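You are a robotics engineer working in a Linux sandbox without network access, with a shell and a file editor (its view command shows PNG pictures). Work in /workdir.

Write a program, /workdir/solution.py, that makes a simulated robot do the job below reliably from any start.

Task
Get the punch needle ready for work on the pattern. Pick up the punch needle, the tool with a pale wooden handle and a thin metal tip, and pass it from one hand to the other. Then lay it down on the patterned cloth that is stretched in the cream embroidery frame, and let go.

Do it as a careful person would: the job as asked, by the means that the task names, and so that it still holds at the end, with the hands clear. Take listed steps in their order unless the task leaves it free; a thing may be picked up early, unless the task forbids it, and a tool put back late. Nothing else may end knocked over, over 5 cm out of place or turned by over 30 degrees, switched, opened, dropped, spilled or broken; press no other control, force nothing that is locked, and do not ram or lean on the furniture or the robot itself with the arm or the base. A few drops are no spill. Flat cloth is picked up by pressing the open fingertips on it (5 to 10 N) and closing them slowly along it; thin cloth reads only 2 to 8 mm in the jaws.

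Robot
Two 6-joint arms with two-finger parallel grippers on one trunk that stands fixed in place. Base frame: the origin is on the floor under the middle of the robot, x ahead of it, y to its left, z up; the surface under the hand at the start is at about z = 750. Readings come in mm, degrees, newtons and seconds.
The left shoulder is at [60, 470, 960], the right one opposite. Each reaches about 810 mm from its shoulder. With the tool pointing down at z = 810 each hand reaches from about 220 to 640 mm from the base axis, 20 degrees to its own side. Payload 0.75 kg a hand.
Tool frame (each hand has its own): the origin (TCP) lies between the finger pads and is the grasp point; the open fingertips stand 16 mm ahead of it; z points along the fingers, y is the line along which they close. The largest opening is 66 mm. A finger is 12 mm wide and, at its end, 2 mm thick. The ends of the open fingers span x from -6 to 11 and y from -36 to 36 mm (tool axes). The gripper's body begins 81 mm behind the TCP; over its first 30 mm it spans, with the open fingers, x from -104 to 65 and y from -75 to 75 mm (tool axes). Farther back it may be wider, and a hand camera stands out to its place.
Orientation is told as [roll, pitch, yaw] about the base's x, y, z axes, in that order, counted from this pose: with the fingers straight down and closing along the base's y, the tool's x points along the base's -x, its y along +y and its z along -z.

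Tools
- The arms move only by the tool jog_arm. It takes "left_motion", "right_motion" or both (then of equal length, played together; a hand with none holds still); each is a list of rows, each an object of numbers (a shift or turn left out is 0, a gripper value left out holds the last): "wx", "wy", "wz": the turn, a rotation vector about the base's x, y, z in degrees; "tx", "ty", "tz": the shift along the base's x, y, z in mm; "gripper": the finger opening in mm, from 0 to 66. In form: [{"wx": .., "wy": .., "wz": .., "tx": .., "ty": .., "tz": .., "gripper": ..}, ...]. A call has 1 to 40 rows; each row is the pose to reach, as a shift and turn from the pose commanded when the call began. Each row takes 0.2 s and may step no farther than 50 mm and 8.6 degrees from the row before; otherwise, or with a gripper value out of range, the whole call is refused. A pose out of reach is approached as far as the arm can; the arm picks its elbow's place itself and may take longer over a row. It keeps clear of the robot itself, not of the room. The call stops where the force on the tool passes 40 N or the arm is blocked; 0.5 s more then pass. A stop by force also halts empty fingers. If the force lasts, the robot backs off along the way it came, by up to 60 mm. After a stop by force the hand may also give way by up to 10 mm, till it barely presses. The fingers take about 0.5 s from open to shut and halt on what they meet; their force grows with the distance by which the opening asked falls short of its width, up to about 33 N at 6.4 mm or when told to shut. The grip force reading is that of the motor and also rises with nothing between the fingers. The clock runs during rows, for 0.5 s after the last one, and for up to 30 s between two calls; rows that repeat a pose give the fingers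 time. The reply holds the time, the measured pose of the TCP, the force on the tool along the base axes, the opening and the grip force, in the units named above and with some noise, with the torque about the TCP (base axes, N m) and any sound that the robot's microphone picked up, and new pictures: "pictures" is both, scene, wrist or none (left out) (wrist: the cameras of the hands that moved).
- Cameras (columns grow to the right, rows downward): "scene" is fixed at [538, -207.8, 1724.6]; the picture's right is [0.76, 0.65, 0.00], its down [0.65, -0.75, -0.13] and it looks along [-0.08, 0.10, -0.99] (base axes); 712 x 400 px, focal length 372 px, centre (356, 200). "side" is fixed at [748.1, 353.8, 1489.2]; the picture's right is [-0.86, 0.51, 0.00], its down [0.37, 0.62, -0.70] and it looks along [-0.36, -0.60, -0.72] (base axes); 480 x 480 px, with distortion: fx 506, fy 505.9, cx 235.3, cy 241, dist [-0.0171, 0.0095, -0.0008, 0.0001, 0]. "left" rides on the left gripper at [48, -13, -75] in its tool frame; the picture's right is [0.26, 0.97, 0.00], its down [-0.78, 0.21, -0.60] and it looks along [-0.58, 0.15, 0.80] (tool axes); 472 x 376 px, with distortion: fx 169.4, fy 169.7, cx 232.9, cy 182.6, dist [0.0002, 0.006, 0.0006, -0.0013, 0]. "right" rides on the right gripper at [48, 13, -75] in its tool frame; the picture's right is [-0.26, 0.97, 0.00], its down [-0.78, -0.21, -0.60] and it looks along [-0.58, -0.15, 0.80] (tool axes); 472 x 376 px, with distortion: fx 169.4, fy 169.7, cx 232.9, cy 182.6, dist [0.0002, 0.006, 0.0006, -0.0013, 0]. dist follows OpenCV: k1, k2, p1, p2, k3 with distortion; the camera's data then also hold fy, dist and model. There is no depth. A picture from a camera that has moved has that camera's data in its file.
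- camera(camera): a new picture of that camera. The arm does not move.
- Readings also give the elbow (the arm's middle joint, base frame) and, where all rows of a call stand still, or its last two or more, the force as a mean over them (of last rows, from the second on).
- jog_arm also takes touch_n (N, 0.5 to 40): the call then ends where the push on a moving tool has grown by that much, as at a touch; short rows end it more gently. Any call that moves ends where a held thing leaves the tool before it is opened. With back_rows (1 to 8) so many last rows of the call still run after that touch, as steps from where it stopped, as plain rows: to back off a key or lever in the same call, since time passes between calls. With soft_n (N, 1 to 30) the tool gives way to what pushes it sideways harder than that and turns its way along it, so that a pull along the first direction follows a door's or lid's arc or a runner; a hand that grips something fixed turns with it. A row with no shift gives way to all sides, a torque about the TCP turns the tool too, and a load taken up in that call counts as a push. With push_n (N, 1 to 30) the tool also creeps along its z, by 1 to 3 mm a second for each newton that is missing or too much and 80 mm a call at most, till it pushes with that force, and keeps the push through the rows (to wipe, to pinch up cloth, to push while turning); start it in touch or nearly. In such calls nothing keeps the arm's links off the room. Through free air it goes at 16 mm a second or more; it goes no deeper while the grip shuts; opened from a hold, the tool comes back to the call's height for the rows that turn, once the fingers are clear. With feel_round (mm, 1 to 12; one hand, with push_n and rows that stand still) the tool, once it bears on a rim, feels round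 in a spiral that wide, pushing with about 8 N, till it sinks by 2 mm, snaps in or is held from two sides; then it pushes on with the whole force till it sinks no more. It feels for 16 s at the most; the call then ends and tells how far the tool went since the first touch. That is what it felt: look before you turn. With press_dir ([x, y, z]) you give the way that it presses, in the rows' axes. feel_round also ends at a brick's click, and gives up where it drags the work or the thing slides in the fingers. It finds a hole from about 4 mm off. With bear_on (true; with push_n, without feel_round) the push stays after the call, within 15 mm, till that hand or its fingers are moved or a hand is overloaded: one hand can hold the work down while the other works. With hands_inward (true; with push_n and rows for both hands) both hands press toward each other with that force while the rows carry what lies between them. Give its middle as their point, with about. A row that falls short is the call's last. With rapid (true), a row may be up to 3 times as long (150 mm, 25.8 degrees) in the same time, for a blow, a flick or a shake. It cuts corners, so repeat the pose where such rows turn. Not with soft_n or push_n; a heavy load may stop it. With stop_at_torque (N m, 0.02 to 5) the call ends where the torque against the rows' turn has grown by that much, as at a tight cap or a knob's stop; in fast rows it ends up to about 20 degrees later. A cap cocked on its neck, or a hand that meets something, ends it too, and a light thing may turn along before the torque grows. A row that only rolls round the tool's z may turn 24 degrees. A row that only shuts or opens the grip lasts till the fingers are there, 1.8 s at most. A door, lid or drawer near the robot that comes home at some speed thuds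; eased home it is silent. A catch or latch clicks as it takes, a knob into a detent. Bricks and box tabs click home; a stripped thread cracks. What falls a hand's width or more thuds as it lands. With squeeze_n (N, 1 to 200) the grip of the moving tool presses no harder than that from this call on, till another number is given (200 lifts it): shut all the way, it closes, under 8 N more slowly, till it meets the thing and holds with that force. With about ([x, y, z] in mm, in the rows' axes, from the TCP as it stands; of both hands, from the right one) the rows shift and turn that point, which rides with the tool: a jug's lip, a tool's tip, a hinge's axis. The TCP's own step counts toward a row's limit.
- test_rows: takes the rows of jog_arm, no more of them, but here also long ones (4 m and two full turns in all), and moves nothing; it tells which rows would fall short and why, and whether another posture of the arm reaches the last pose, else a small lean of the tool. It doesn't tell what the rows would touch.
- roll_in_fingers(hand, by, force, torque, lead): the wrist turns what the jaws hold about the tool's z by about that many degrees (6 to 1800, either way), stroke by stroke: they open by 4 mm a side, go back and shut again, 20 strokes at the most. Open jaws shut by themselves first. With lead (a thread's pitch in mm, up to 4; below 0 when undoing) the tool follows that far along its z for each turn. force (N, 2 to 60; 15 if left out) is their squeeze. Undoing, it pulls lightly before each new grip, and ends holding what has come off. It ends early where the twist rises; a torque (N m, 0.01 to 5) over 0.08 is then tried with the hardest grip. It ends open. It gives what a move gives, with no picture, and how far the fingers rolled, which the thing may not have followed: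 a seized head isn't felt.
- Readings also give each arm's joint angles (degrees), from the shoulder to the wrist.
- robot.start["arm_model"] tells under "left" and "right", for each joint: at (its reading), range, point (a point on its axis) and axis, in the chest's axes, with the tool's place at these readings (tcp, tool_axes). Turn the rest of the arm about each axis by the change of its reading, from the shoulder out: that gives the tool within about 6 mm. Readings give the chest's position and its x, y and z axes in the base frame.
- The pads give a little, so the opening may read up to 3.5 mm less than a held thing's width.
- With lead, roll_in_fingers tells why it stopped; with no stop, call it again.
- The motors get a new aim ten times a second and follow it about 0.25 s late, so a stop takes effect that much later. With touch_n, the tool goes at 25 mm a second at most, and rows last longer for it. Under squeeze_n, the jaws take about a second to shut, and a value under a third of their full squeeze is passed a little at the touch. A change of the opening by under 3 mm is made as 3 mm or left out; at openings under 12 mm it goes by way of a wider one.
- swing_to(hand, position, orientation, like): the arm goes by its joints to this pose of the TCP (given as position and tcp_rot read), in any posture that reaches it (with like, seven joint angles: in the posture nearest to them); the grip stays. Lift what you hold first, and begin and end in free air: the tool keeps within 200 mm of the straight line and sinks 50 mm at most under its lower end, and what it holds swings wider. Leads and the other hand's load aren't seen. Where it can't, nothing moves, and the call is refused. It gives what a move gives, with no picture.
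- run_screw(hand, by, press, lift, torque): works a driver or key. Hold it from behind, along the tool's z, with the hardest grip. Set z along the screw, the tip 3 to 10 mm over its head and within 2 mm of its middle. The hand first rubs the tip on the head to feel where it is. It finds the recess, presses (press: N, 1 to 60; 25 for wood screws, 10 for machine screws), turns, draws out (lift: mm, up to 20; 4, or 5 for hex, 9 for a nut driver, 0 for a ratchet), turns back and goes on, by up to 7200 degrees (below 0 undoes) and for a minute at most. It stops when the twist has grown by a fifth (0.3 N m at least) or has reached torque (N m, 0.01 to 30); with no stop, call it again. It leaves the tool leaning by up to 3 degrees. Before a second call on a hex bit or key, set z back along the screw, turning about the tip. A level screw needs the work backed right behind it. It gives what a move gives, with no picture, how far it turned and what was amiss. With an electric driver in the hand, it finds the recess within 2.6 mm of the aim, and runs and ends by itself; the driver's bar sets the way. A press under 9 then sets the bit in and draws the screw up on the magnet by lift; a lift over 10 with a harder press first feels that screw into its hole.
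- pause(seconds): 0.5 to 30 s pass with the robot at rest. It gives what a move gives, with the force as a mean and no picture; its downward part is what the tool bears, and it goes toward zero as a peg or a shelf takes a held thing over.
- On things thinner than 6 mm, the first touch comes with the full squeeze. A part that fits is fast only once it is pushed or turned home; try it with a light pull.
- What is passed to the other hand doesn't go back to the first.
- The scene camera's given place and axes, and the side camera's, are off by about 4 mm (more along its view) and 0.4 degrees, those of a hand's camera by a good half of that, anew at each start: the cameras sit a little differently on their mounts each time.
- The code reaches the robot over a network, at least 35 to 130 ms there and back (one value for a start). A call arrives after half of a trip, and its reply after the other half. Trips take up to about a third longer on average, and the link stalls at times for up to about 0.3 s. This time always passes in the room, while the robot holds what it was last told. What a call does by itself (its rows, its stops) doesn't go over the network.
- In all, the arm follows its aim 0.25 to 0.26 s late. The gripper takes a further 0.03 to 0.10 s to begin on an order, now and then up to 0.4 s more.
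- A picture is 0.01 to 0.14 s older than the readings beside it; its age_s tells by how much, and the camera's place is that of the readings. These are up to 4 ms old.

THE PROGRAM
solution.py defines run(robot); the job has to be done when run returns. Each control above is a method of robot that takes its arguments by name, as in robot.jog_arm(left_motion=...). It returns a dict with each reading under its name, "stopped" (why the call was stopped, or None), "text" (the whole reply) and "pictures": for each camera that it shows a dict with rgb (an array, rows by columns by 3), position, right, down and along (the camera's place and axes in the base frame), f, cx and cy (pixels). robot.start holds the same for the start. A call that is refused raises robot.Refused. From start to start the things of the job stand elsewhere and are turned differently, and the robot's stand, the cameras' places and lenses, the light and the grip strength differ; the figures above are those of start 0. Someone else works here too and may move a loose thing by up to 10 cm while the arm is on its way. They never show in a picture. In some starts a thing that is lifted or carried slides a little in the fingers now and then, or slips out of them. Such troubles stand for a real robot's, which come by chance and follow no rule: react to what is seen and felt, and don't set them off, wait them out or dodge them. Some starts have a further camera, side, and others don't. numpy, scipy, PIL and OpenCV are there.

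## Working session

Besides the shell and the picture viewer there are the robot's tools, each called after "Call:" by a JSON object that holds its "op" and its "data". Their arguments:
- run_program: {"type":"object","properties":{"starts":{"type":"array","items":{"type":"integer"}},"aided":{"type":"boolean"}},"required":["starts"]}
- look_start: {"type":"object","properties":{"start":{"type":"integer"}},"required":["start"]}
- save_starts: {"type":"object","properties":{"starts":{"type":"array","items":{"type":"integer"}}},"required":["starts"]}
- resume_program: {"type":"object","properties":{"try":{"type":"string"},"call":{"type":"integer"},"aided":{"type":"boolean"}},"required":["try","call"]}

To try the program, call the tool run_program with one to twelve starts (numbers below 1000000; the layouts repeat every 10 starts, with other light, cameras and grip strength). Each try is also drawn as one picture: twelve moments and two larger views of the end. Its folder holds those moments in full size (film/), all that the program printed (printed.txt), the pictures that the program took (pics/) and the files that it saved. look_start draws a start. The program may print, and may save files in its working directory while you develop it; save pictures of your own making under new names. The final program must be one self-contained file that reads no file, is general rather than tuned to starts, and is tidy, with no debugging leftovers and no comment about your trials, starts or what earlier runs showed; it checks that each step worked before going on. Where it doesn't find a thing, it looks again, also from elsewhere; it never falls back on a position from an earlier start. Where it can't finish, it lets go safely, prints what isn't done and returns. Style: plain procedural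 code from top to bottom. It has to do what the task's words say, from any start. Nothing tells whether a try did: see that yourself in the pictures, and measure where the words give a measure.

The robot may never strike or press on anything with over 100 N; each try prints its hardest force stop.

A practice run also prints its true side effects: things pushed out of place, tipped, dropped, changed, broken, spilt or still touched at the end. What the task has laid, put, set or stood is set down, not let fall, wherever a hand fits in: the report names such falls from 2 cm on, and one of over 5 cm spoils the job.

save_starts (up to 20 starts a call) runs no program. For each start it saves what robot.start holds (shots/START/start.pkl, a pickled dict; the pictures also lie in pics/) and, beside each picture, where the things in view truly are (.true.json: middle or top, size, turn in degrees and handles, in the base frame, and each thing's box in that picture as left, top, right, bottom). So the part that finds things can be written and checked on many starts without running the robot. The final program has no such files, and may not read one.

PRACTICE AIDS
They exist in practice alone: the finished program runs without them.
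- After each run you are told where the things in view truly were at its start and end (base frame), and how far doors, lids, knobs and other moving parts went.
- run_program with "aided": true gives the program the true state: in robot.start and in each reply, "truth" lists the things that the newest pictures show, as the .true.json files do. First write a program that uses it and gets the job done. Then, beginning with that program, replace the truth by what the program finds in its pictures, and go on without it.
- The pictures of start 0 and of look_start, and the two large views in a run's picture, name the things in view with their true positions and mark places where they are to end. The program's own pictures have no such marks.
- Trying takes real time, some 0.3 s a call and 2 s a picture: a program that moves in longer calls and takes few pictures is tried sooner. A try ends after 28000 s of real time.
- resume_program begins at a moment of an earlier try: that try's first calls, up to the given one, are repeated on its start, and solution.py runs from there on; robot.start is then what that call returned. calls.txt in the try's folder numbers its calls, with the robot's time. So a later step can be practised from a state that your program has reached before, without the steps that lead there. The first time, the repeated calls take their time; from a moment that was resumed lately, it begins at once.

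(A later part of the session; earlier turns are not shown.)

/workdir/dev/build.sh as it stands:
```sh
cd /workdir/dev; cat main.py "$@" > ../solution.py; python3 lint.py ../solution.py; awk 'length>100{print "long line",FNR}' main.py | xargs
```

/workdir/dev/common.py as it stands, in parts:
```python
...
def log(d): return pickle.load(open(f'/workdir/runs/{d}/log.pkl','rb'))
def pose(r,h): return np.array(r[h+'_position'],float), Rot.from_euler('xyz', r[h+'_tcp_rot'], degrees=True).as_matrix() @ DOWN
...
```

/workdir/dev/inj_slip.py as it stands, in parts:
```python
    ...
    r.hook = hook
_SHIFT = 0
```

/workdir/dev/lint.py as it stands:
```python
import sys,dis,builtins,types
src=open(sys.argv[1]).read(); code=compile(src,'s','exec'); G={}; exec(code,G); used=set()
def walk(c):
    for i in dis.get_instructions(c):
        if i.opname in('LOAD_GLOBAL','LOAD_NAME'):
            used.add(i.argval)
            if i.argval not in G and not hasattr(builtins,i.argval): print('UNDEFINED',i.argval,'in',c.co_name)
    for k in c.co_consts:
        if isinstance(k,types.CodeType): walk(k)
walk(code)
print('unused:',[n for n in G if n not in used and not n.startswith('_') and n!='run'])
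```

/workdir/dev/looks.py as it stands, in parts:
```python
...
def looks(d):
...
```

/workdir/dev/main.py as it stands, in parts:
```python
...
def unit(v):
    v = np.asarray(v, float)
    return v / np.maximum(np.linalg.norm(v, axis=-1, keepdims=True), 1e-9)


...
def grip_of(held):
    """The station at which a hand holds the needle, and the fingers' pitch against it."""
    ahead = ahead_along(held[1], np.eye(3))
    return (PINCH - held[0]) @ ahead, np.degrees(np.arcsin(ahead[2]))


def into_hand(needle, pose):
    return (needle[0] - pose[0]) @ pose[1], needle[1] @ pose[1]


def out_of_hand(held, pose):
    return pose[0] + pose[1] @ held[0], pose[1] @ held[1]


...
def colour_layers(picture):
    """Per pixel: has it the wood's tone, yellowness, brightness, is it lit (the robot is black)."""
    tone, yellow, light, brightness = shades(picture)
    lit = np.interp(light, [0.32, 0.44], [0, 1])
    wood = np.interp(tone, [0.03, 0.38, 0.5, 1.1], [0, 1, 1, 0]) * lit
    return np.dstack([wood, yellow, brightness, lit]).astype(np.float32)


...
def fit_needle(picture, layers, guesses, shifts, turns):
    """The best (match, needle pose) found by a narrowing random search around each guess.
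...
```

Call:
{"op": "run_program", "data": {"starts": [304,305,306,307,308,309,310,311], "aided": true}}

```text
start 304: the program ran to its end; ended at 95 s after 53 calls; force stops 0; side effects: none; picture: runs/017_start304/film.png
truly, at the start (base frame, mm): punch needle middle [395.0, 64.0, 764.0], turned 114.0 degrees; stretched cloth top [553.0, -264.0, 810.0], turned -90.0 degrees; embroidery frame middle [555.0, -270.0, 787.0], turned -90.0 degrees; white yarn middle [556.0, 263.0, 753.0]
truly, at the end (base frame, mm): punch needle middle [550.0, -263.0, 824.0], turned -176.0 degrees; stretched cloth top [553.0, -265.0, 810.0], turned -90.0 degrees; embroidery frame middle [555.0, -271.0, 787.0], turned -90.0 degrees; pen pot middle [440.0, 475.0, 799.0], turned -90.0 degrees; white yarn middle [556.0, 263.0, 753.0]; dial middle [580.0, 475.0, 798.0], turned to 0.0 degrees (shut 0.0, open 355.0); kitchen timer middle [580.0, 475.0, 767.0], turned -70.0 degrees; yarn skein middle [755.0, 255.0, 798.0], turned -90.0 degrees
truly, parts that move: dial turns from 0 (shut) to 355 (open) degrees: 0 at the start, 0 to 0 on the way, 0 at the end
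Done: the needle was passed from hand to hand and lies on the pattern.

start 305: the program ran to its end; ended at 94 s after 57 calls; force stops 0; side effects: none; picture: runs/017_start305/film.png
truly, at the start (base frame, mm): punch needle middle [475.0, 116.0, 764.0], turned -165.0 degrees; stretched cloth top [553.0, -314.0, 810.0], turned -90.0 degrees; embroidery frame middle [555.0, -321.0, 787.0], turned -90.0 degrees; white yarn middle [556.0, 213.0, 753.0]; pen pot middle [440.0, 425.0, 799.0], turned -90.0 degrees; marker pen middle [720.0, 19.0, 759.0], turned -90.0 degrees; dial middle [580.0, 425.0, 798.0], turned to 0.0 degrees (shut 0.0, open 355.0); yarn skein middle [755.0, 205.0, 798.0], turned -90.0 degrees; kitchen timer middle [580.0, 425.0, 767.0], turned -70.0 degrees
truly, at the end (base frame, mm): punch needle middle [562.0, -308.0, 824.0], turned -76.0 degrees; stretched cloth top [553.0, -314.0, 810.0], turned -90.0 degrees; pen pot middle [440.0, 425.0, 799.0], turned -90.0 degrees; embroidery frame middle [555.0, -321.0, 787.0], turned -90.0 degrees; dial middle [580.0, 425.0, 798.0], turned to 0.0 degrees (shut 0.0, open 355.0); white yarn middle [556.0, 213.0, 753.0]; kitchen timer middle [580.0, 425.0, 767.0], turned -70.0 degrees; yarn skein middle [755.0, 205.0, 798.0], turned -90.0 degrees
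truly, parts that move: dial turns from 0 (shut) to 355 (open) degrees: 0 at the start, 0 to 0 on the way, 0 at the end
Done: the needle was passed from hand to hand and lies on the pattern.

start 306: the program ran to its end; ended at 95 s after 58 calls; force stops 0; side effects: none; picture: runs/017_start306/film.png
truly, at the start (base frame, mm): punch needle middle [431.0, 126.0, 764.0], turned 160.0 degrees; stretched cloth top [503.0, -314.0, 810.0], turned -90.0 degrees; embroidery frame middle [505.0, -321.0, 787.0], turned -90.0 degrees; white yarn middle [506.0, 213.0, 753.0]; marker pen middle [670.0, 19.0, 759.0], turned -90.0 degrees; pen pot middle [390.0, 425.0, 799.0], turned -90.0 degrees; yarn skein middle [705.0, 205.0, 798.0], turned -90.0 degrees; dial middle [530.0, 425.0, 798.0], turned to 0.0 degrees (shut 0.0, open 355.0)
truly, at the end (base frame, mm): punch needle middle [500.0, -317.0, 824.0], turned -162.0 degrees; stretched cloth top [503.0, -314.0, 810.0], turned -90.0 degrees; pen pot middle [390.0, 425.0, 799.0], turned -90.0 degrees; embroidery frame middle [505.0, -320.0, 787.0], turned -90.0 degrees; dial middle [530.0, 425.0, 798.0], turned to 0.0 degrees (shut 0.0, open 355.0); white yarn middle [506.0, 213.0, 753.0]; kitchen timer middle [530.0, 425.0, 767.0], turned -70.0 degrees; yarn skein middle [705.0, 205.0, 798.0], turned -90.0 degrees; lint roller middle [700.0, 425.0, 776.0], turned -6.0 degrees
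truly, parts that move: dial turns from 0 (shut) to 355 (open) degrees: 0 at the start, 0 to 0 on the way, 0 at the end
Done: the needle was passed from hand to hand and lies on the pattern.

start 307: the program ran to its end; ended at 100 s after 58 calls; force stops 0; side effects: none; picture: runs/017_start307/film.png
truly, at the start (base frame, mm): punch needle middle [444.0, 141.0, 764.0], turned 165.0 degrees; stretched cloth top [503.0, -264.0, 810.0], turned -90.0 degrees; embroidery frame middle [505.0, -270.0, 787.0], turned -90.0 degrees; white yarn middle [506.0, 263.0, 753.0]; marker pen middle [670.0, 69.0, 759.0], turned -90.0 degrees; pen pot middle [390.0, 475.0, 799.0], turned -90.0 degrees; yarn skein middle [705.0, 255.0, 798.0], turned -90.0 degrees
truly, at the end (base frame, mm): punch needle middle [509.0, -267.0, 824.0], turned -149.0 degrees; stretched cloth top [503.0, -264.0, 810.0], turned -90.0 degrees; embroidery frame middle [505.0, -270.0, 787.0], turned -90.0 degrees; pen pot middle [390.0, 475.0, 799.0], turned -90.0 degrees; white yarn middle [506.0, 263.0, 753.0]; dial middle [530.0, 475.0, 798.0], turned to 0.0 degrees (shut 0.0, open 355.0); kitchen timer middle [530.0, 475.0, 767.0], turned -70.0 degrees; yarn skein middle [705.0, 255.0, 798.0], turned -90.0 degrees
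truly, parts that move: dial turns from 0 (shut) to 355 (open) degrees: 0 at the start, 0 to 0 on the way, 0 at the end
Done: the needle was passed from hand to hand and lies on the pattern.

start 308: the program ran to its end; ended at 101 s after 53 calls; force stops 0; side effects: none; picture: runs/017_start308/film.png
truly, at the start (base frame, mm): punch needle middle [544.0, 135.0, 764.0], turned 92.0 degrees; stretched cloth top [603.0, -265.0, 810.0], turned -90.0 degrees; embroidery frame middle [605.0, -271.0, 787.0], turned -90.0 degrees; white yarn middle [606.0, 263.0, 753.0]
truly, at the end (base frame, mm): punch needle middle [604.0, -269.0, 824.0], turned 158.0 degrees; stretched cloth top [602.0, -265.0, 810.0], turned -90.0 degrees; pen pot middle [490.0, 475.0, 799.0], turned -90.0 degrees; embroidery frame middle [605.0, -271.0, 787.0], turned -90.0 degrees; white yarn middle [606.0, 263.0, 753.0]; dial middle [630.0, 475.0, 798.0], turned to 0.0 degrees (shut 0.0, open 355.0); kitchen timer middle [630.0, 475.0, 767.0], turned -70.0 degrees
truly, parts that move: dial turns from 0 (shut) to 355 (open) degrees: 0 at the start, 0 to 0 on the way, 0 at the end
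Done: the needle was passed from hand to hand and lies on the pattern.

start 309: the program ran to its end; ended at 95 s after 55 calls; force stops 0; side effects: none; picture: runs/017_start309/film.png
truly, at the start (base frame, mm): punch needle middle [557.0, 114.0, 764.0], turned 118.0 degrees; stretched cloth top [553.0, -264.0, 810.0], turned -90.0 degrees; embroidery frame middle [555.0, -271.0, 787.0], turned -90.0 degrees; white yarn middle [556.0, 263.0, 753.0]
truly, at the end (base frame, mm): punch needle middle [565.0, -266.0, 824.0], turned 104.0 degrees; stretched cloth top [553.0, -264.0, 810.0], turned -90.0 degrees; embroidery frame middle [555.0, -271.0, 787.0], turned -90.0 degrees; pen pot middle [440.0, 475.0, 799.0], turned -90.0 degrees; white yarn middle [556.0, 263.0, 753.0]; dial middle [580.0, 475.0, 798.0], turned to 0.0 degrees (shut 0.0, open 355.0); kitchen timer middle [580.0, 475.0, 767.0], turned -70.0 degrees; yarn skein middle [755.0, 255.0, 798.0], turned -90.0 degrees
truly, parts that move: dial turns from 0 (shut) to 355 (open) degrees: 0 at the start, 0 to 0 on the way, 0 at the end
Done: the needle was passed from hand to hand and lies on the pattern.

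start 310: the program ran to its end; ended at 97 s after 53 calls; force stops 0; side effects: none; picture: runs/017_start310/film.png
truly, at the start (base frame, mm): punch needle middle [496.0, 45.0, 764.0], turned 151.0 degrees; stretched cloth top [553.0, -264.0, 810.0], turned -90.0 degrees; embroidery frame middle [555.0, -270.0, 787.0], turned -90.0 degrees; white yarn middle [556.0, 263.0, 753.0]
truly, at the end (base frame, mm): punch needle middle [554.0, -262.0, 824.0], turned -122.0 degrees; stretched cloth top [552.0, -264.0, 810.0], turned -90.0 degrees; embroidery frame middle [555.0, -270.0, 787.0], turned -90.0 degrees; white yarn middle [556.0, 263.0, 753.0]; yarn skein middle [755.0, 255.0, 798.0], turned -90.0 degrees
truly, parts that move: dial turns from 0 (shut) to 355 (open) degrees: 0 at the start, 0 to 0 on the way, 0 at the end
Done: the needle was passed from hand to hand and lies on the pattern.

start 311: the program ran to its end; ended at 97 s after 57 calls; force stops 0; side effects: none; picture: runs/017_start311/film.png
truly, at the start (base frame, mm): punch needle middle [530.0, 60.0, 764.0], turned -46.0 degrees; stretched cloth top [553.0, -314.0, 810.0], turned -90.0 degrees; embroidery frame middle [555.0, -321.0, 787.0], turned -90.0 degrees; white yarn middle [556.0, 213.0, 753.0]
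truly, at the end (base frame, mm): punch needle middle [559.0, -315.0, 824.0], turned 72.0 degrees; stretched cloth top [552.0, -315.0, 810.0], turned -90.0 degrees; pen pot middle [440.0, 425.0, 799.0], turned -90.0 degrees; embroidery frame middle [555.0, -321.0, 787.0], turned -90.0 degrees; dial middle [580.0, 425.0, 798.0], turned to 0.0 degrees (shut 0.0, open 355.0); white yarn middle [556.0, 213.0, 753.0]; kitchen timer middle [580.0, 425.0, 767.0], turned -70.0 degrees; yarn skein middle [755.0, 205.0, 798.0], turned -90.0 degrees
truly, parts that move: dial turns from 0 (shut) to 355 (open) degrees: 0 at the start, 0 to 0 on the way, 0 at the end
Done: the needle was passed from hand to hand and lies on the pattern.
```

```bash
cd /workdir/dev; python3 summ.py 017; python3 - <<'E'
from common import *
for d in sorted(glob.glob('/workdir/runs/0*')):
    if not os.path.exists(d+'/log.pkl'): continue
    try: L=log(os.path.basename(d))
    except Exception as e: continue
    for n,k,r in L:
        if n=='jog_arm' and 'tag' in r:
            for h in ('left','right'):
                if 1<r[h+'_gripper_width']<25 and r[h+'_grasp_force']<18: print(d[-12:],h,r['tag'],r[h+'_gripper_width'],r[h+'_grasp_force'])
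E
```

```text
start304 t94 F26  M(552,-263) S0.88 l0.85 l0.82 l0.81 low(-7,F6,764) <<8,16>> H(-30,z4,p-17,w28) H(-30,z6,p-18,w28) r0.45 r0.50 <<5,-16>> M(551,-265) H(15,z-9,p8,w8) low(6,F12,831) M(549,-264) S0.74 | Done: the needle was p
start305 t94 F26  M(564,-309) S0.85 l0.86 l0.82 l0.75 low(-7,F4,764) <<8,-16>> H(-21,z1,p14,w16) H(-18,z0,p20,w16) r0.41 r0.41 <<5,16>> M(558,-311) H(17,z7,p-16,w12) low(-4,F5,825) M(564,-309) S0.74 | Done: the needle was p
start306 t94 F23  M(501,-317) S0.90 l0.86 l0.85 l0.78 low(-8,F5,764) <<-8,16>> H(-14,z-0,p-15,w17) H(-12,z8,p-22,w17) r0.48 r0.45 <<5,-16>> M(498,-319) H(21,z3,p11,w9) low(-6,F12,825) M(501,-317) S0.75 | Done: the needle was p
start307 t100 F25  M(507,-269) S0.91 l0.83 l0.81 l0.74 low(-6,F5,764) <<-8,-16>> H(-14,z4,p14,w18) H(-14,z6,p17,w17) r0.46 r0.45 <<-5,-16>> M(507,-266) H(18,z-5,p5,w8) low(4,F13,836) M(507,-269) S0.69 | Done: the needle was p
start308 t101 F27  M(605,-266) S0.84 l0.65 l0.58 l0.52 low(2,F11,764) <<-8,16>> H(-15,z7,p6,w18) H(-16,z8,p8,w18) r0.47 r0.48 <<-5,-16>> M(603,-266) H(24,z-6,p18,w9) low(4,F11,830) M(605,-266) S0.53 | Done: the needle was p
start309 t94 F22  M(564,-266) S0.86 l0.71 l0.60 l0.52 low(1,F7,764) <<-8,-16>> H(-7,z5,p33,w18) H(-9,z8,p33,w18) r0.39 r0.52 <<-5,16>> M(564,-266) H(25,z17,p-15,w11) low(-8,F6,822) M(564,-266) S0.66 | Done: the needle was p
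start310 t97 F32  M(552,-264) S0.88 l0.73 l0.60 l0.55 low(1,F10,764) <<-8,16>> H(-13,z8,p10,w18) H(-13,z15,p-0,w18) r0.49 r0.55 <<5,-16>> M(552,-265) H(21,z-6,p9,w8) low(3,F9,829) M(552,-264) S0.62 | Done: the needle was p
start311 t97 F26  M(559,-313) S0.90 l0.71 l0.66 l0.64 low(-2,F10,764) <<8,-16>> H(-23,z5,p24,w11) H(-25,z10,p31,w11) r0.48 r0.45 <<5,16>> M(560,-312) H(11,z8,p-9,w18) low(-5,F6,821) M(559,-313) S0.72 | Done: the needle was p
006_start102 left pick_up/set_jaws 12.5 0.2
017_start310 right pass_over/take_over/set_jaws 8.3 17.4
017_start310 right pass_over/set_jaws 8.3 17.4
017_start310 right pass_over/withdraw/settle/move 8.3 17.3
017_start310 right lay_on_pattern/travel/settle/move 8.3 17.4
017_start310 right lay_on_pattern/set_down/travel/settle/move 8.3 16.9
017_start310 right lay_on_pattern/set_down/settle/move 8.3 17.1
017_start310 right lay_on_pattern/set_down/lower/move 8.3 17.0
017_start310 right lay_on_pattern/set_down/lower/move 8.3 17.4
017_start310 right lay_on_pattern/set_down/lower/move 8.3 17.6
017_start310 right lay_on_pattern/set_down/lower/move 8.3 16.9
017_start310 right lay_on_pattern/set_down/lower/move 8.3 17.1
017_start310 right lay_on_pattern/set_down/lower/move 8.3 17.3
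```

```bash
cd /workdir/dev; python3 show.py 006_start102 | cut -c1-230 | grep -n -B3 -A6 "pick_up/set_jaws" | head -30; grep -n -A8 "def set_jaws" main_v1.py
```

```text
374:def set_jaws(robot, now, hand, opening, rows=4):
375-    """Open or shut the jaws gradually."""
376-    widths = np.clip(np.linspace(now[hand + "_gripper_width"], opening, rows + 1)[1:], 0, 66)
377-    jog(robot, now, {hand: [{"gripper": width} for width in widths.tolist() + [opening] * 2]})
378-
379-
380-def holds(now, hand):
381-    return 4 < now[hand + "_gripper_width"] < 33 and now[hand + "_grasp_force"] > 5
382-Traceback (most recent call last):
  File "/workdir/dev/show.py", line 10, in <module>
    if k=='search_needle': o=max(o+[(0,None)],key=lambda x:x[0])
                                 ~^~~~~~~~~~~
TypeError: can only concatenate tuple (not "list") to tuple
```

```bash
cd /workdir/dev; python3 - <<'E'
from common import *
L=[x for x in log('006_start102') if x[0]=='jog_arm']
for i,(n,k,r) in enumerate(L):
    if r['tag']=='pick_up/set_jaws':
        for n,k,r in L[i-1:i+2]: print(r['tag'],r['time'],r['left_position'],r['left_gripper_width'],r['left_grasp_force'],r['stopped'])
        print(L[i][2]['text'][:400]); print()
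E
```

```text
pick_up/lower/move 23.0 [515.5, 143.5, 767.1] 38.2 1.3 None
pick_up/set_jaws 25.4 [516.6, 143.5, 764.6] 12.5 0.2 stopped in row 3 (left hand): the held thing left the tool; the commanded pose is now the measured one
back_off/set_jaws 27.2 [517.8, 140.3, 767.8] 44.8 0.1 None
time: 25.4
left_position: [516.6, 143.5, 764.6]
left_tcp_rot: [-9.5, -1.5, 25.8]
left_force: [-0.7, 1.1, -0.9]
left_mean force: [-11.47, 7.84, 4.42]
left_ft_torque: [-0.14, -0.07, 0.02]
left_gripper_width: 12.5
left_grasp_force: 0.2
left_joint angles: [34.4, 49.9, 0.0, 69.2, 4.3, 52.0, 57.6]
left_elbow: [281.0, 319.1, 1107.8]
right_position: [395.5, -311.5, 1027.4]
right_tcp_rot: [-0.2, 0.7, 0.0]


pick_up/lower/move 48.2 [506.8, 140.0, 767.2] 38.1 0.1 None
pick_up/set_jaws 50.2 [506.3, 140.6, 766.4] 11.4 33.7 None
pick_up/settle/move 53.0 [502.4, 142.8, 848.1] 11.4 33.0 None
time: 50.2
left_position: [506.3, 140.6, 766.4]
left_tcp_rot: [-9.6, -1.3, 24.9]
left_force: [-1.1, 0.6, 4.0]
left_mean force: [-7.28, 5.01, 3.86]
left_ft_torque: [0.12, 0.39, 0.0]
left_gripper_width: 11.4
left_grasp_force: 33.7
left_joint angles: [35.1, 48.5, 0.0, 71.7, 4.8, 51.0, 57.1]
left_elbow: [276.2, 318.0, 1114.0]
right_position: [395.5, -311.2, 1027.0]
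right_tcp_rot: [-0.1, 0.6, 0.0]
righ
```

```bash
cd /workdir/dev; nproc; cat > t_hand.py <<'E'
from common import *
import main as V, looks as K, sys
from multiprocessing import Pool
def one(d):
    out=[]
    try: LL=K.looks(d)
    except Exception as e: return out
    j=0
    for p,nd,r,last in LL:
        if len(r['args'])!=2: continue
        h=r['args'][0]; P=pose(last,h); held=r['out']; x,y,z=P[1].T; layers=V.colour_layers(p)
        row=[]
        for ds,da in ((0,0),(20,0),(-20,0),(0,30),(0,-30),(35,0),(-35,0)):
            R=Rot.from_rotvec([0,da,0],degrees=True)
            g=(V.PINCH+R.apply(held[0]+ds*held[1]*np.sign(held[1][0])-V.PINCH),R.apply(held[1]))
            b=V.out_of_hand((g[0]*[1,0,1],V.unit(g[1]*[1,0,1])),P)
            m,n=V.fit_needle(p,layers,[b]*4,[7*x,2*y,5*z],[8*y,2*z])
            n=V.into_hand(n,P); e=np.array(V.grip_of(n))-V.grip_of(held)
            row.append((m,*e))
        out.append((j,row)); j+=1
    return out
if __name__=='__main__':
    ds=[os.path.basename(d) for n in ('007','012','016','017') for d in sorted(glob.glob(f'/workdir/runs/{n}_*'))]
    with Pool(4) as p: R=sum(p.map(one,ds),[])
    np.set_printoptions(precision=2)
    for j in range(3):
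        A=np.array([r for i,r in R if i==j]); print('look',j,'match',np.sort(A[:,0,0]))
        ok=(abs(A[...,1])<6)&(abs(A[...,2])<10); print(' ok',ok.mean(0)); print(' wrong matches',np.percentile(A[...,0][~ok],[10,50,75,90,100]))
E
OMP_NUM_THREADS=1 timeout 560 python3 t_hand.py
```

```text
2
look 0 match [0.25 0.26 0.28 0.29 0.29 0.32 0.33 0.33 0.34 0.35 0.35 0.36 0.37 0.37 0.38 0.38 0.41 0.41 0.41 0.42 0.42 0.44 0.47 0.56]
 ok [1.   0.96 1.   0.67 0.58 0.33 0.92]
 wrong matches [-0.07  0.08  0.17  0.24  0.33]
look 1 match [0.13 0.16 0.17 0.17 0.18 0.21 0.21 0.21 0.22 0.23 0.25 0.26 0.26 0.26 0.26 0.27 0.29 0.31 0.32 0.34 0.38 0.39 0.4  0.41]
 ok [0.96 0.79 0.88 0.12 0.46 0.08 0.42]
 wrong matches [-0.02  0.11  0.19  0.23  0.38]
look 2 match [0.29 0.35 0.39 0.41 0.43 0.44 0.45 0.46 0.46 0.47 0.48 0.48 0.48 0.48 0.49 0.49 0.5  0.51 0.52 0.52 0.57 0.58 0.62 0.62]
 ok [1.   0.92 1.   0.92 0.88 0.21 0.92]
 wrong matches [0.05 0.07 0.13 0.42 0.48]
```

```bash
cd /workdir/dev; cp main.py main_v5.py; sh build.sh recorder.py inj_move.py
```

```text
unused: []
```

Call:
{"op": "run_program", "data": {"starts": [208,320,321,322,323,324,325,326,327,329], "aided": true}}

```text
start 208: the program ran to its end; ended at 168 s after 95 calls; force stops 0; side effects: none; picture: runs/018_start208/film.png
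truly, at the start (base frame, mm): punch needle middle [544.0, 135.0, 764.0], turned 92.0 degrees; stretched cloth top [603.0, -265.0, 810.0], turned -90.0 degrees; embroidery frame middle [605.0, -271.0, 787.0], turned -90.0 degrees
truly, at the end (base frame, mm): punch needle middle [591.0, -268.0, 824.0], turned 110.0 degrees; stretched cloth top [602.0, -265.0, 810.0], turned -90.0 degrees; pen pot middle [490.0, 475.0, 799.0], turned -90.0 degrees; embroidery frame middle [605.0, -271.0, 787.0], turned -90.0 degrees; white yarn middle [606.0, 263.0, 753.0]; dial middle [630.0, 475.0, 798.0], turned to 0.0 degrees (shut 0.0, open 355.0); kitchen timer middle [630.0, 475.0, 767.0], turned -70.0 degrees
truly, parts that move: dial turns from 0 (shut) to 355 (open) degrees: 0 at the start, 0 to 0 on the way, 0 at the end
moved [542. 121. 765.] [618. 174. 765.]
The left hand did not get the needle; looking again.
Done: the needle was passed from hand to hand and lies on the pattern.

start 320: the program ran to its end; ended at 166 s after 95 calls; force stops 0; side effects: none; picture: runs/018_start320/film.png
truly, at the start (base frame, mm): punch needle middle [496.0, 45.0, 764.0], turned 151.0 degrees; stretched cloth top [553.0, -264.0, 810.0], turned -90.0 degrees; embroidery frame middle [555.0, -271.0, 787.0], turned -90.0 degrees; white yarn middle [556.0, 263.0, 753.0]
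truly, at the end (base frame, mm): punch needle middle [546.0, -267.0, 824.0], turned 134.0 degrees; stretched cloth top [552.0, -265.0, 810.0], turned -90.0 degrees; embroidery frame middle [555.0, -271.0, 787.0], turned -90.0 degrees; pen pot middle [440.0, 475.0, 799.0], turned -90.0 degrees; white yarn middle [556.0, 263.0, 753.0]; dial middle [580.0, 475.0, 798.0], turned to 0.0 degrees (shut 0.0, open 355.0); kitchen timer middle [580.0, 475.0, 767.0], turned -70.0 degrees; yarn skein middle [755.0, 255.0, 798.0], turned -90.0 degrees
truly, parts that move: dial turns from 0 (shut) to 355 (open) degrees: 0 at the start, 0 to 0 on the way, 0 at the end
moved [509.  40. 766.] [592.  55. 766.]
The left hand did not get the needle; looking again.
Done: the needle was passed from hand to hand and lies on the pattern.

start 321: the program ran to its end; ended at 164 s after 94 calls; force stops 0; side effects: none; picture: runs/018_start321/film.png
truly, at the start (base frame, mm): punch needle middle [530.0, 60.0, 764.0], turned -46.0 degrees; stretched cloth top [553.0, -314.0, 810.0], turned -90.0 degrees; embroidery frame middle [555.0, -320.0, 787.0], turned -90.0 degrees; white yarn middle [556.0, 213.0, 753.0]; pen pot middle [440.0, 425.0, 799.0], turned -90.0 degrees; marker pen middle [720.0, 19.0, 759.0], turned -90.0 degrees; yarn skein middle [755.0, 205.0, 798.0], turned -90.0 degrees
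truly, at the end (base frame, mm): punch needle middle [553.0, -317.0, 824.0], turned 42.0 degrees; stretched cloth top [553.0, -314.0, 810.0], turned -90.0 degrees; embroidery frame middle [555.0, -320.0, 787.0], turned -90.0 degrees; white yarn middle [556.0, 213.0, 753.0]; yarn skein middle [755.0, 205.0, 798.0], turned -90.0 degrees
truly, parts that move: dial turns from 0 (shut) to 355 (open) degrees: 0 at the start, 0 to 0 on the way, 0 at the end
moved [518.  76. 766.] [558. 153. 766.]
The left hand did not get the needle; looking again.
Done: the needle was passed from hand to hand and lies on the pattern.

start 322: the program ran to its end; ended at 156 s after 93 calls; force stops 0; side effects: none; picture: runs/018_start322/film.png
truly, at the start (base frame, mm): punch needle middle [552.0, 162.0, 764.0], turned 34.0 degrees; stretched cloth top [553.0, -314.0, 810.0], turned -90.0 degrees; embroidery frame middle [555.0, -321.0, 787.0], turned -90.0 degrees; pen pot middle [440.0, 425.0, 799.0], turned -90.0 degrees; dial middle [580.0, 425.0, 798.0], turned to 0.0 degrees (shut 0.0, open 355.0); kitchen timer middle [580.0, 425.0, 767.0], turned -70.0 degrees
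truly, at the end (base frame, mm): punch needle middle [545.0, -309.0, 824.0], turned 6.0 degrees; stretched cloth top [553.0, -314.0, 810.0], turned -90.0 degrees; pen pot middle [440.0, 425.0, 799.0], turned -90.0 degrees; embroidery frame middle [555.0, -321.0, 787.0], turned -90.0 degrees; dial middle [580.0, 425.0, 798.0], turned to 0.0 degrees (shut 0.0, open 355.0); white yarn middle [556.0, 213.0, 753.0]; kitchen timer middle [580.0, 425.0, 767.0], turned -70.0 degrees; yarn skein middle [755.0, 205.0, 798.0], turned -90.0 degrees
truly, parts that move: dial turns from 0 (shut) to 355 (open) degrees: 0 at the start, 0 to 0 on the way, 0 at the end
moved [540. 160. 766.] [486. 116. 766.]
Done: the needle was passed from hand to hand and lies on the pattern.

start 323: the program ran to its end; ended at 175 s after 97 calls; force stops 0; side effects: none; picture: runs/018_start323/film.png
truly, at the start (base frame, mm): punch needle middle [431.0, 109.0, 764.0], turned -82.0 degrees; stretched cloth top [503.0, -264.0, 810.0], turned -90.0 degrees; embroidery frame middle [505.0, -271.0, 787.0], turned -90.0 degrees; white yarn middle [506.0, 263.0, 753.0]; marker pen middle [670.0, 69.0, 759.0], turned -90.0 degrees; pen pot middle [390.0, 475.0, 799.0], turned -90.0 degrees
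truly, at the end (base frame, mm): punch needle middle [512.0, -276.0, 824.0], turned 32.0 degrees; stretched cloth top [503.0, -264.0, 810.0], turned -90.0 degrees; embroidery frame middle [505.0, -271.0, 787.0], turned -90.0 degrees; pen pot middle [390.0, 475.0, 799.0], turned -90.0 degrees; white yarn middle [506.0, 263.0, 753.0]; dial middle [530.0, 475.0, 798.0], turned to 0.0 degrees (shut 0.0, open 355.0); kitchen timer middle [530.0, 475.0, 767.0], turned -70.0 degrees; yarn skein middle [705.0, 255.0, 798.0], turned -90.0 degrees
truly, parts that move: dial turns from 0 (shut) to 355 (open) degrees: 0 at the start, 0 to 0 on the way, 0 at the end
moved [439. 123. 766.] [538. 126. 766.]
The left hand did not get the needle; looking again.
Done: the needle was passed from hand to hand and lies on the pattern.

start 324: the program ran to its end; ended at 176 s after 95 calls; force stops 0; side effects: none; picture: runs/018_start324/film.png
truly, at the start (base frame, mm): punch needle middle [395.0, 64.0, 764.0], turned 114.0 degrees; stretched cloth top [553.0, -264.0, 810.0], turned -90.0 degrees; embroidery frame middle [555.0, -271.0, 787.0], turned -90.0 degrees; white yarn middle [556.0, 263.0, 753.0]; pen pot middle [440.0, 475.0, 799.0], turned -90.0 degrees
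truly, at the end (base frame, mm): punch needle middle [568.0, -267.0, 824.0], turned -87.0 degrees; stretched cloth top [552.0, -265.0, 810.0], turned -90.0 degrees; embroidery frame middle [555.0, -271.0, 787.0], turned -90.0 degrees; pen pot middle [440.0, 475.0, 799.0], turned -90.0 degrees; white yarn middle [556.0, 263.0, 753.0]; dial middle [580.0, 475.0, 798.0], turned to 0.0 degrees (shut 0.0, open 355.0); kitchen timer middle [580.0, 475.0, 767.0], turned -70.0 degrees; yarn skein middle [755.0, 255.0, 798.0], turned -90.0 degrees
truly, parts that move: dial turns from 0 (shut) to 355 (open) degrees: 0 at the start, 0 to 0 on the way, 0 at the end
moved [414.  54. 766.] [490. 118. 766.]
The left hand did not get the needle; looking again.
Done: the needle was passed from hand to hand and lies on the pattern.

start 325: the program ran to its end; ended at 173 s after 95 calls; force stops 0; side effects: none; picture: runs/018_start325/film.png
truly, at the start (base frame, mm): punch needle middle [475.0, 116.0, 764.0], turned -165.0 degrees; stretched cloth top [553.0, -314.0, 810.0], turned -90.0 degrees; embroidery frame middle [555.0, -321.0, 787.0], turned -90.0 degrees; white yarn middle [556.0, 213.0, 753.0]; pen pot middle [440.0, 425.0, 799.0], turned -90.0 degrees; marker pen middle [720.0, 19.0, 759.0], turned -90.0 degrees; yarn skein middle [755.0, 205.0, 798.0], turned -90.0 degrees; dial middle [580.0, 425.0, 798.0], turned to 0.0 degrees (shut 0.0, open 355.0); kitchen timer middle [580.0, 425.0, 767.0], turned -70.0 degrees
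truly, at the end (base frame, mm): punch needle middle [569.0, -317.0, 824.0], turned 17.0 degrees; stretched cloth top [553.0, -314.0, 810.0], turned -90.0 degrees; pen pot middle [440.0, 425.0, 799.0], turned -90.0 degrees; embroidery frame middle [555.0, -320.0, 787.0], turned -90.0 degrees; dial middle [580.0, 425.0, 798.0], turned to 0.0 degrees (shut 0.0, open 355.0); white yarn middle [556.0, 213.0, 753.0]; kitchen timer middle [580.0, 425.0, 767.0], turned -70.0 degrees; yarn skein middle [755.0, 205.0, 798.0], turned -90.0 degrees
truly, parts that move: dial turns from 0 (shut) to 355 (open) degrees: 0 at the start, 0 to 0 on the way, 0 at the end
moved [497. 125. 766.] [555. 105. 766.]
The left hand did not get the needle; looking again.
Done: the needle was passed from hand to hand and lies on the pattern.

start 326: the program ran to its end; ended at 157 s after 89 calls; force stops 0; side effects: none; picture: runs/018_start326/film.png
truly, at the start (base frame, mm): punch needle middle [431.0, 126.0, 764.0], turned 160.0 degrees; stretched cloth top [503.0, -314.0, 810.0], turned -90.0 degrees; embroidery frame middle [505.0, -321.0, 787.0], turned -90.0 degrees; white yarn middle [506.0, 213.0, 753.0]; marker pen middle [670.0, 19.0, 759.0], turned -90.0 degrees; pen pot middle [390.0, 425.0, 799.0], turned -90.0 degrees
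truly, at the end (base frame, mm): punch needle middle [501.0, -318.0, 824.0], turned -164.0 degrees; stretched cloth top [503.0, -315.0, 810.0], turned -90.0 degrees; pen pot middle [390.0, 425.0, 799.0], turned -90.0 degrees; embroidery frame middle [505.0, -321.0, 787.0], turned -90.0 degrees; dial middle [530.0, 425.0, 798.0], turned to 0.0 degrees (shut 0.0, open 355.0); white yarn middle [506.0, 213.0, 753.0]; kitchen timer middle [530.0, 425.0, 767.0], turned -70.0 degrees; yarn skein middle [705.0, 205.0, 798.0], turned -90.0 degrees; lint roller middle [700.0, 425.0, 776.0], turned -6.0 degrees
truly, parts that move: dial turns from 0 (shut) to 355 (open) degrees: 0 at the start, 0 to 0 on the way, 0 at the end
moved [444. 122. 766.] [493. 161. 766.]
Done: the needle was passed from hand to hand and lies on the pattern.

start 327: the program ran to its end; ended at 157 s after 90 calls; force stops 0; side effects: none; picture: runs/018_start327/film.png
truly, at the start (base frame, mm): punch needle middle [444.0, 141.0, 764.0], turned 165.0 degrees; stretched cloth top [503.0, -264.0, 810.0], turned -90.0 degrees; embroidery frame middle [505.0, -271.0, 787.0], turned -90.0 degrees; white yarn middle [506.0, 263.0, 753.0]; marker pen middle [670.0, 69.0, 759.0], turned -90.0 degrees; pen pot middle [390.0, 475.0, 799.0], turned -90.0 degrees; yarn skein middle [705.0, 255.0, 798.0], turned -90.0 degrees
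truly, at the end (base frame, mm): punch needle middle [514.0, -268.0, 824.0], turned -119.0 degrees; stretched cloth top [503.0, -264.0, 810.0], turned -90.0 degrees; embroidery frame middle [505.0, -271.0, 787.0], turned -90.0 degrees; pen pot middle [390.0, 475.0, 799.0], turned -90.0 degrees; white yarn middle [506.0, 263.0, 753.0]; dial middle [530.0, 475.0, 798.0], turned to 0.0 degrees (shut 0.0, open 355.0); kitchen timer middle [530.0, 475.0, 767.0], turned -70.0 degrees; yarn skein middle [705.0, 255.0, 798.0], turned -90.0 degrees
truly, parts that move: dial turns from 0 (shut) to 355 (open) degrees: 0 at the start, 0 to 0 on the way, 0 at the end
moved [468. 141. 766.] [380. 206. 766.]
The left hand did not get the needle; looking again.
Done: the needle was passed from hand to hand and lies on the pattern.

start 329: the program ran to its end; ended at 180 s after 98 calls; force stops 0; side effects: none; picture: runs/018_start329/film.png
truly, at the start (base frame, mm): punch needle middle [557.0, 114.0, 764.0], turned 118.0 degrees; stretched cloth top [553.0, -264.0, 810.0], turned -90.0 degrees; pen pot middle [440.0, 475.0, 799.0], turned -90.0 degrees; embroidery frame middle [555.0, -271.0, 787.0], turned -90.0 degrees; dial middle [580.0, 475.0, 798.0], turned to 0.0 degrees (shut 0.0, open 355.0); kitchen timer middle [580.0, 475.0, 767.0], turned -70.0 degrees
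truly, at the end (base frame, mm): punch needle middle [555.0, -277.0, 824.0], turned -77.0 degrees; stretched cloth top [552.0, -265.0, 810.0], turned -90.0 degrees; pen pot middle [440.0, 475.0, 799.0], turned -90.0 degrees; embroidery frame middle [555.0, -271.0, 787.0], turned -90.0 degrees; white yarn middle [556.0, 263.0, 753.0]; dial middle [580.0, 475.0, 798.0], turned to 0.0 degrees (shut 0.0, open 355.0); kitchen timer middle [580.0, 475.0, 767.0], turned -70.0 degrees; yarn skein middle [755.0, 255.0, 798.0], turned -90.0 degrees
truly, parts that move: dial turns from 0 (shut) to 355 (open) degrees: 0 at the start, 0 to 0 on the way, 0 at the end
moved [564.  99. 766.] [495.  43. 766.]
The left hand did not get the needle; looking again.
Done: the needle was passed from hand to hand and lies on the pattern.
```

```bash
cd /workdir/dev; python3 summ.py 018 | cut -c1-260; sed -i 's/^_SHIFT = 0/_SHIFT = 3/' inj_slip.py; sh build.sh recorder.py inj_slip.py
```

```text
start208 t167 F28  M(595,-272) l-0.21 S0.87 l0.60 l0.41 l0.32 low(-3,F6,764) H(-22,z3,p29,w25) H(-22,z5,p31,w25) r0.37 r0.42 M(597,-272) H(18,z6,p-1,w12) low(-6,F6,821) M(594,-271) S0.69 | moved [542. 121. 765.] The left hand did not  Done: the needle was p
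start320 t165 F23  M(546,-270) l-0.34 S0.90 l0.61 l0.54 l0.51 low(2,F9,764) H(-21,z8,p20,w16) H(-18,z9,p25,w16) r0.42 r0.51 M(546,-266) H(19,z6,p-3,w11) low(-4,F6,820) M(546,-270) S0.63 | moved [509.  40. 766.] The left hand did not  Done: the needle was p
start321 t164 F24  M(552,-315) l-0.25 S0.27 S0.82 l0.78 l0.67 l0.51 low(3,F14,764) H(-20,z9,p1,w11) H(-20,z7,p16,w11) r0.53 r0.53 M(552,-315) H(22,z3,p-4,w16) low(-4,F6,821) M(552,-315) S0.74 | moved [518.  76. 766.] The left hand did not  Done: the needle was
start322 t156 F24  M(546,-311) l0.47 l0.83 l0.78 l0.76 low(-5,F5,764) H(-19,z5,p-7,w9) H(-22,z17,p-1,w9) r0.40 r0.41 M(546,-310) H(15,z6,p7,w19) low(-3,F6,821) M(546,-311) S0.71 | moved [540. 160. 766.] Done: the needle was p
start323 t174 F29  M(515,-271) l-0.35 S0.90 l0.70 l0.61 l0.50 low(5,F11,764) H(-17,z8,p-6,w11) H(-20,z21,p-2,w11) r0.52 r0.49 M(516,-270) H(21,z3,p-3,w16) low(-2,F6,822) M(515,-271) S0.67 | moved [439. 123. 766.] The left hand did not  Done: the needle was p
start324 t176 F23  M(567,-266) l-0.31 S0.91 l0.75 l0.68 l0.67 low(-3,F9,764) H(-18,z4,p7,w16) H(-19,z2,p8,w16) r0.42 r0.41 M(567,-266) H(18,z4,p-3,w9) low(-5,F8,827) M(567,-266) S0.70 | moved [414.  54. 766.] The left hand did not  Done: the needle was p
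start325 t172 F27  M(560,-314) l-0.14 S0.87 l0.69 l0.59 l0.43 low(3,F8,764) H(-22,z11,p-1,w12) H(-22,z16,p-6,w12) r0.56 r0.55 M(566,-314) H(21,z1,p2,w16) low(-6,F9,818) M(560,-314) S0.70 | moved [497. 125. 766.] The left hand did not  Done: the needle was p
start326 t156 F22  M(499,-320) l0.50 l0.85 l0.81 l0.74 low(-9,F3,764) H(-21,z-2,p4,w15) H(-19,z-3,p10,w15) r0.45 r0.44 M(498,-320) H(19,z5,p-0,w12) low(-5,F7,819) M(498,-320) S0.44 | moved [444. 122. 766.] Done: the needle was p
start327 t157 F21  M(510,-270) l-0.05 S0.84 l0.88 l0.80 l0.78 low(-7,F6,764) H(-16,z3,p-2,w17) H(-16,z5,p-2,w17) r0.57 r0.56 M(510,-270) H(23,z4,p-4,w11) low(-1,F8,821) M(510,-270) S0.65 | moved [468. 141. 766.] The left hand did not  Done: the needle was p
start329 t179 F25  M(558,-272) l-0.26 S0.90 l0.59 l0.51 l0.42 low(-1,F8,764) H(-18,z3,p32,w18) H(-19,z6,p28,w18) r0.39 r0.53 M(558,-273) H(21,z3,p-6,w11) low(-6,F7,819) M(558,-272) S0.79 | moved [564.  99. 766.] The left hand did not  Done: the needle was p
unused: []
```

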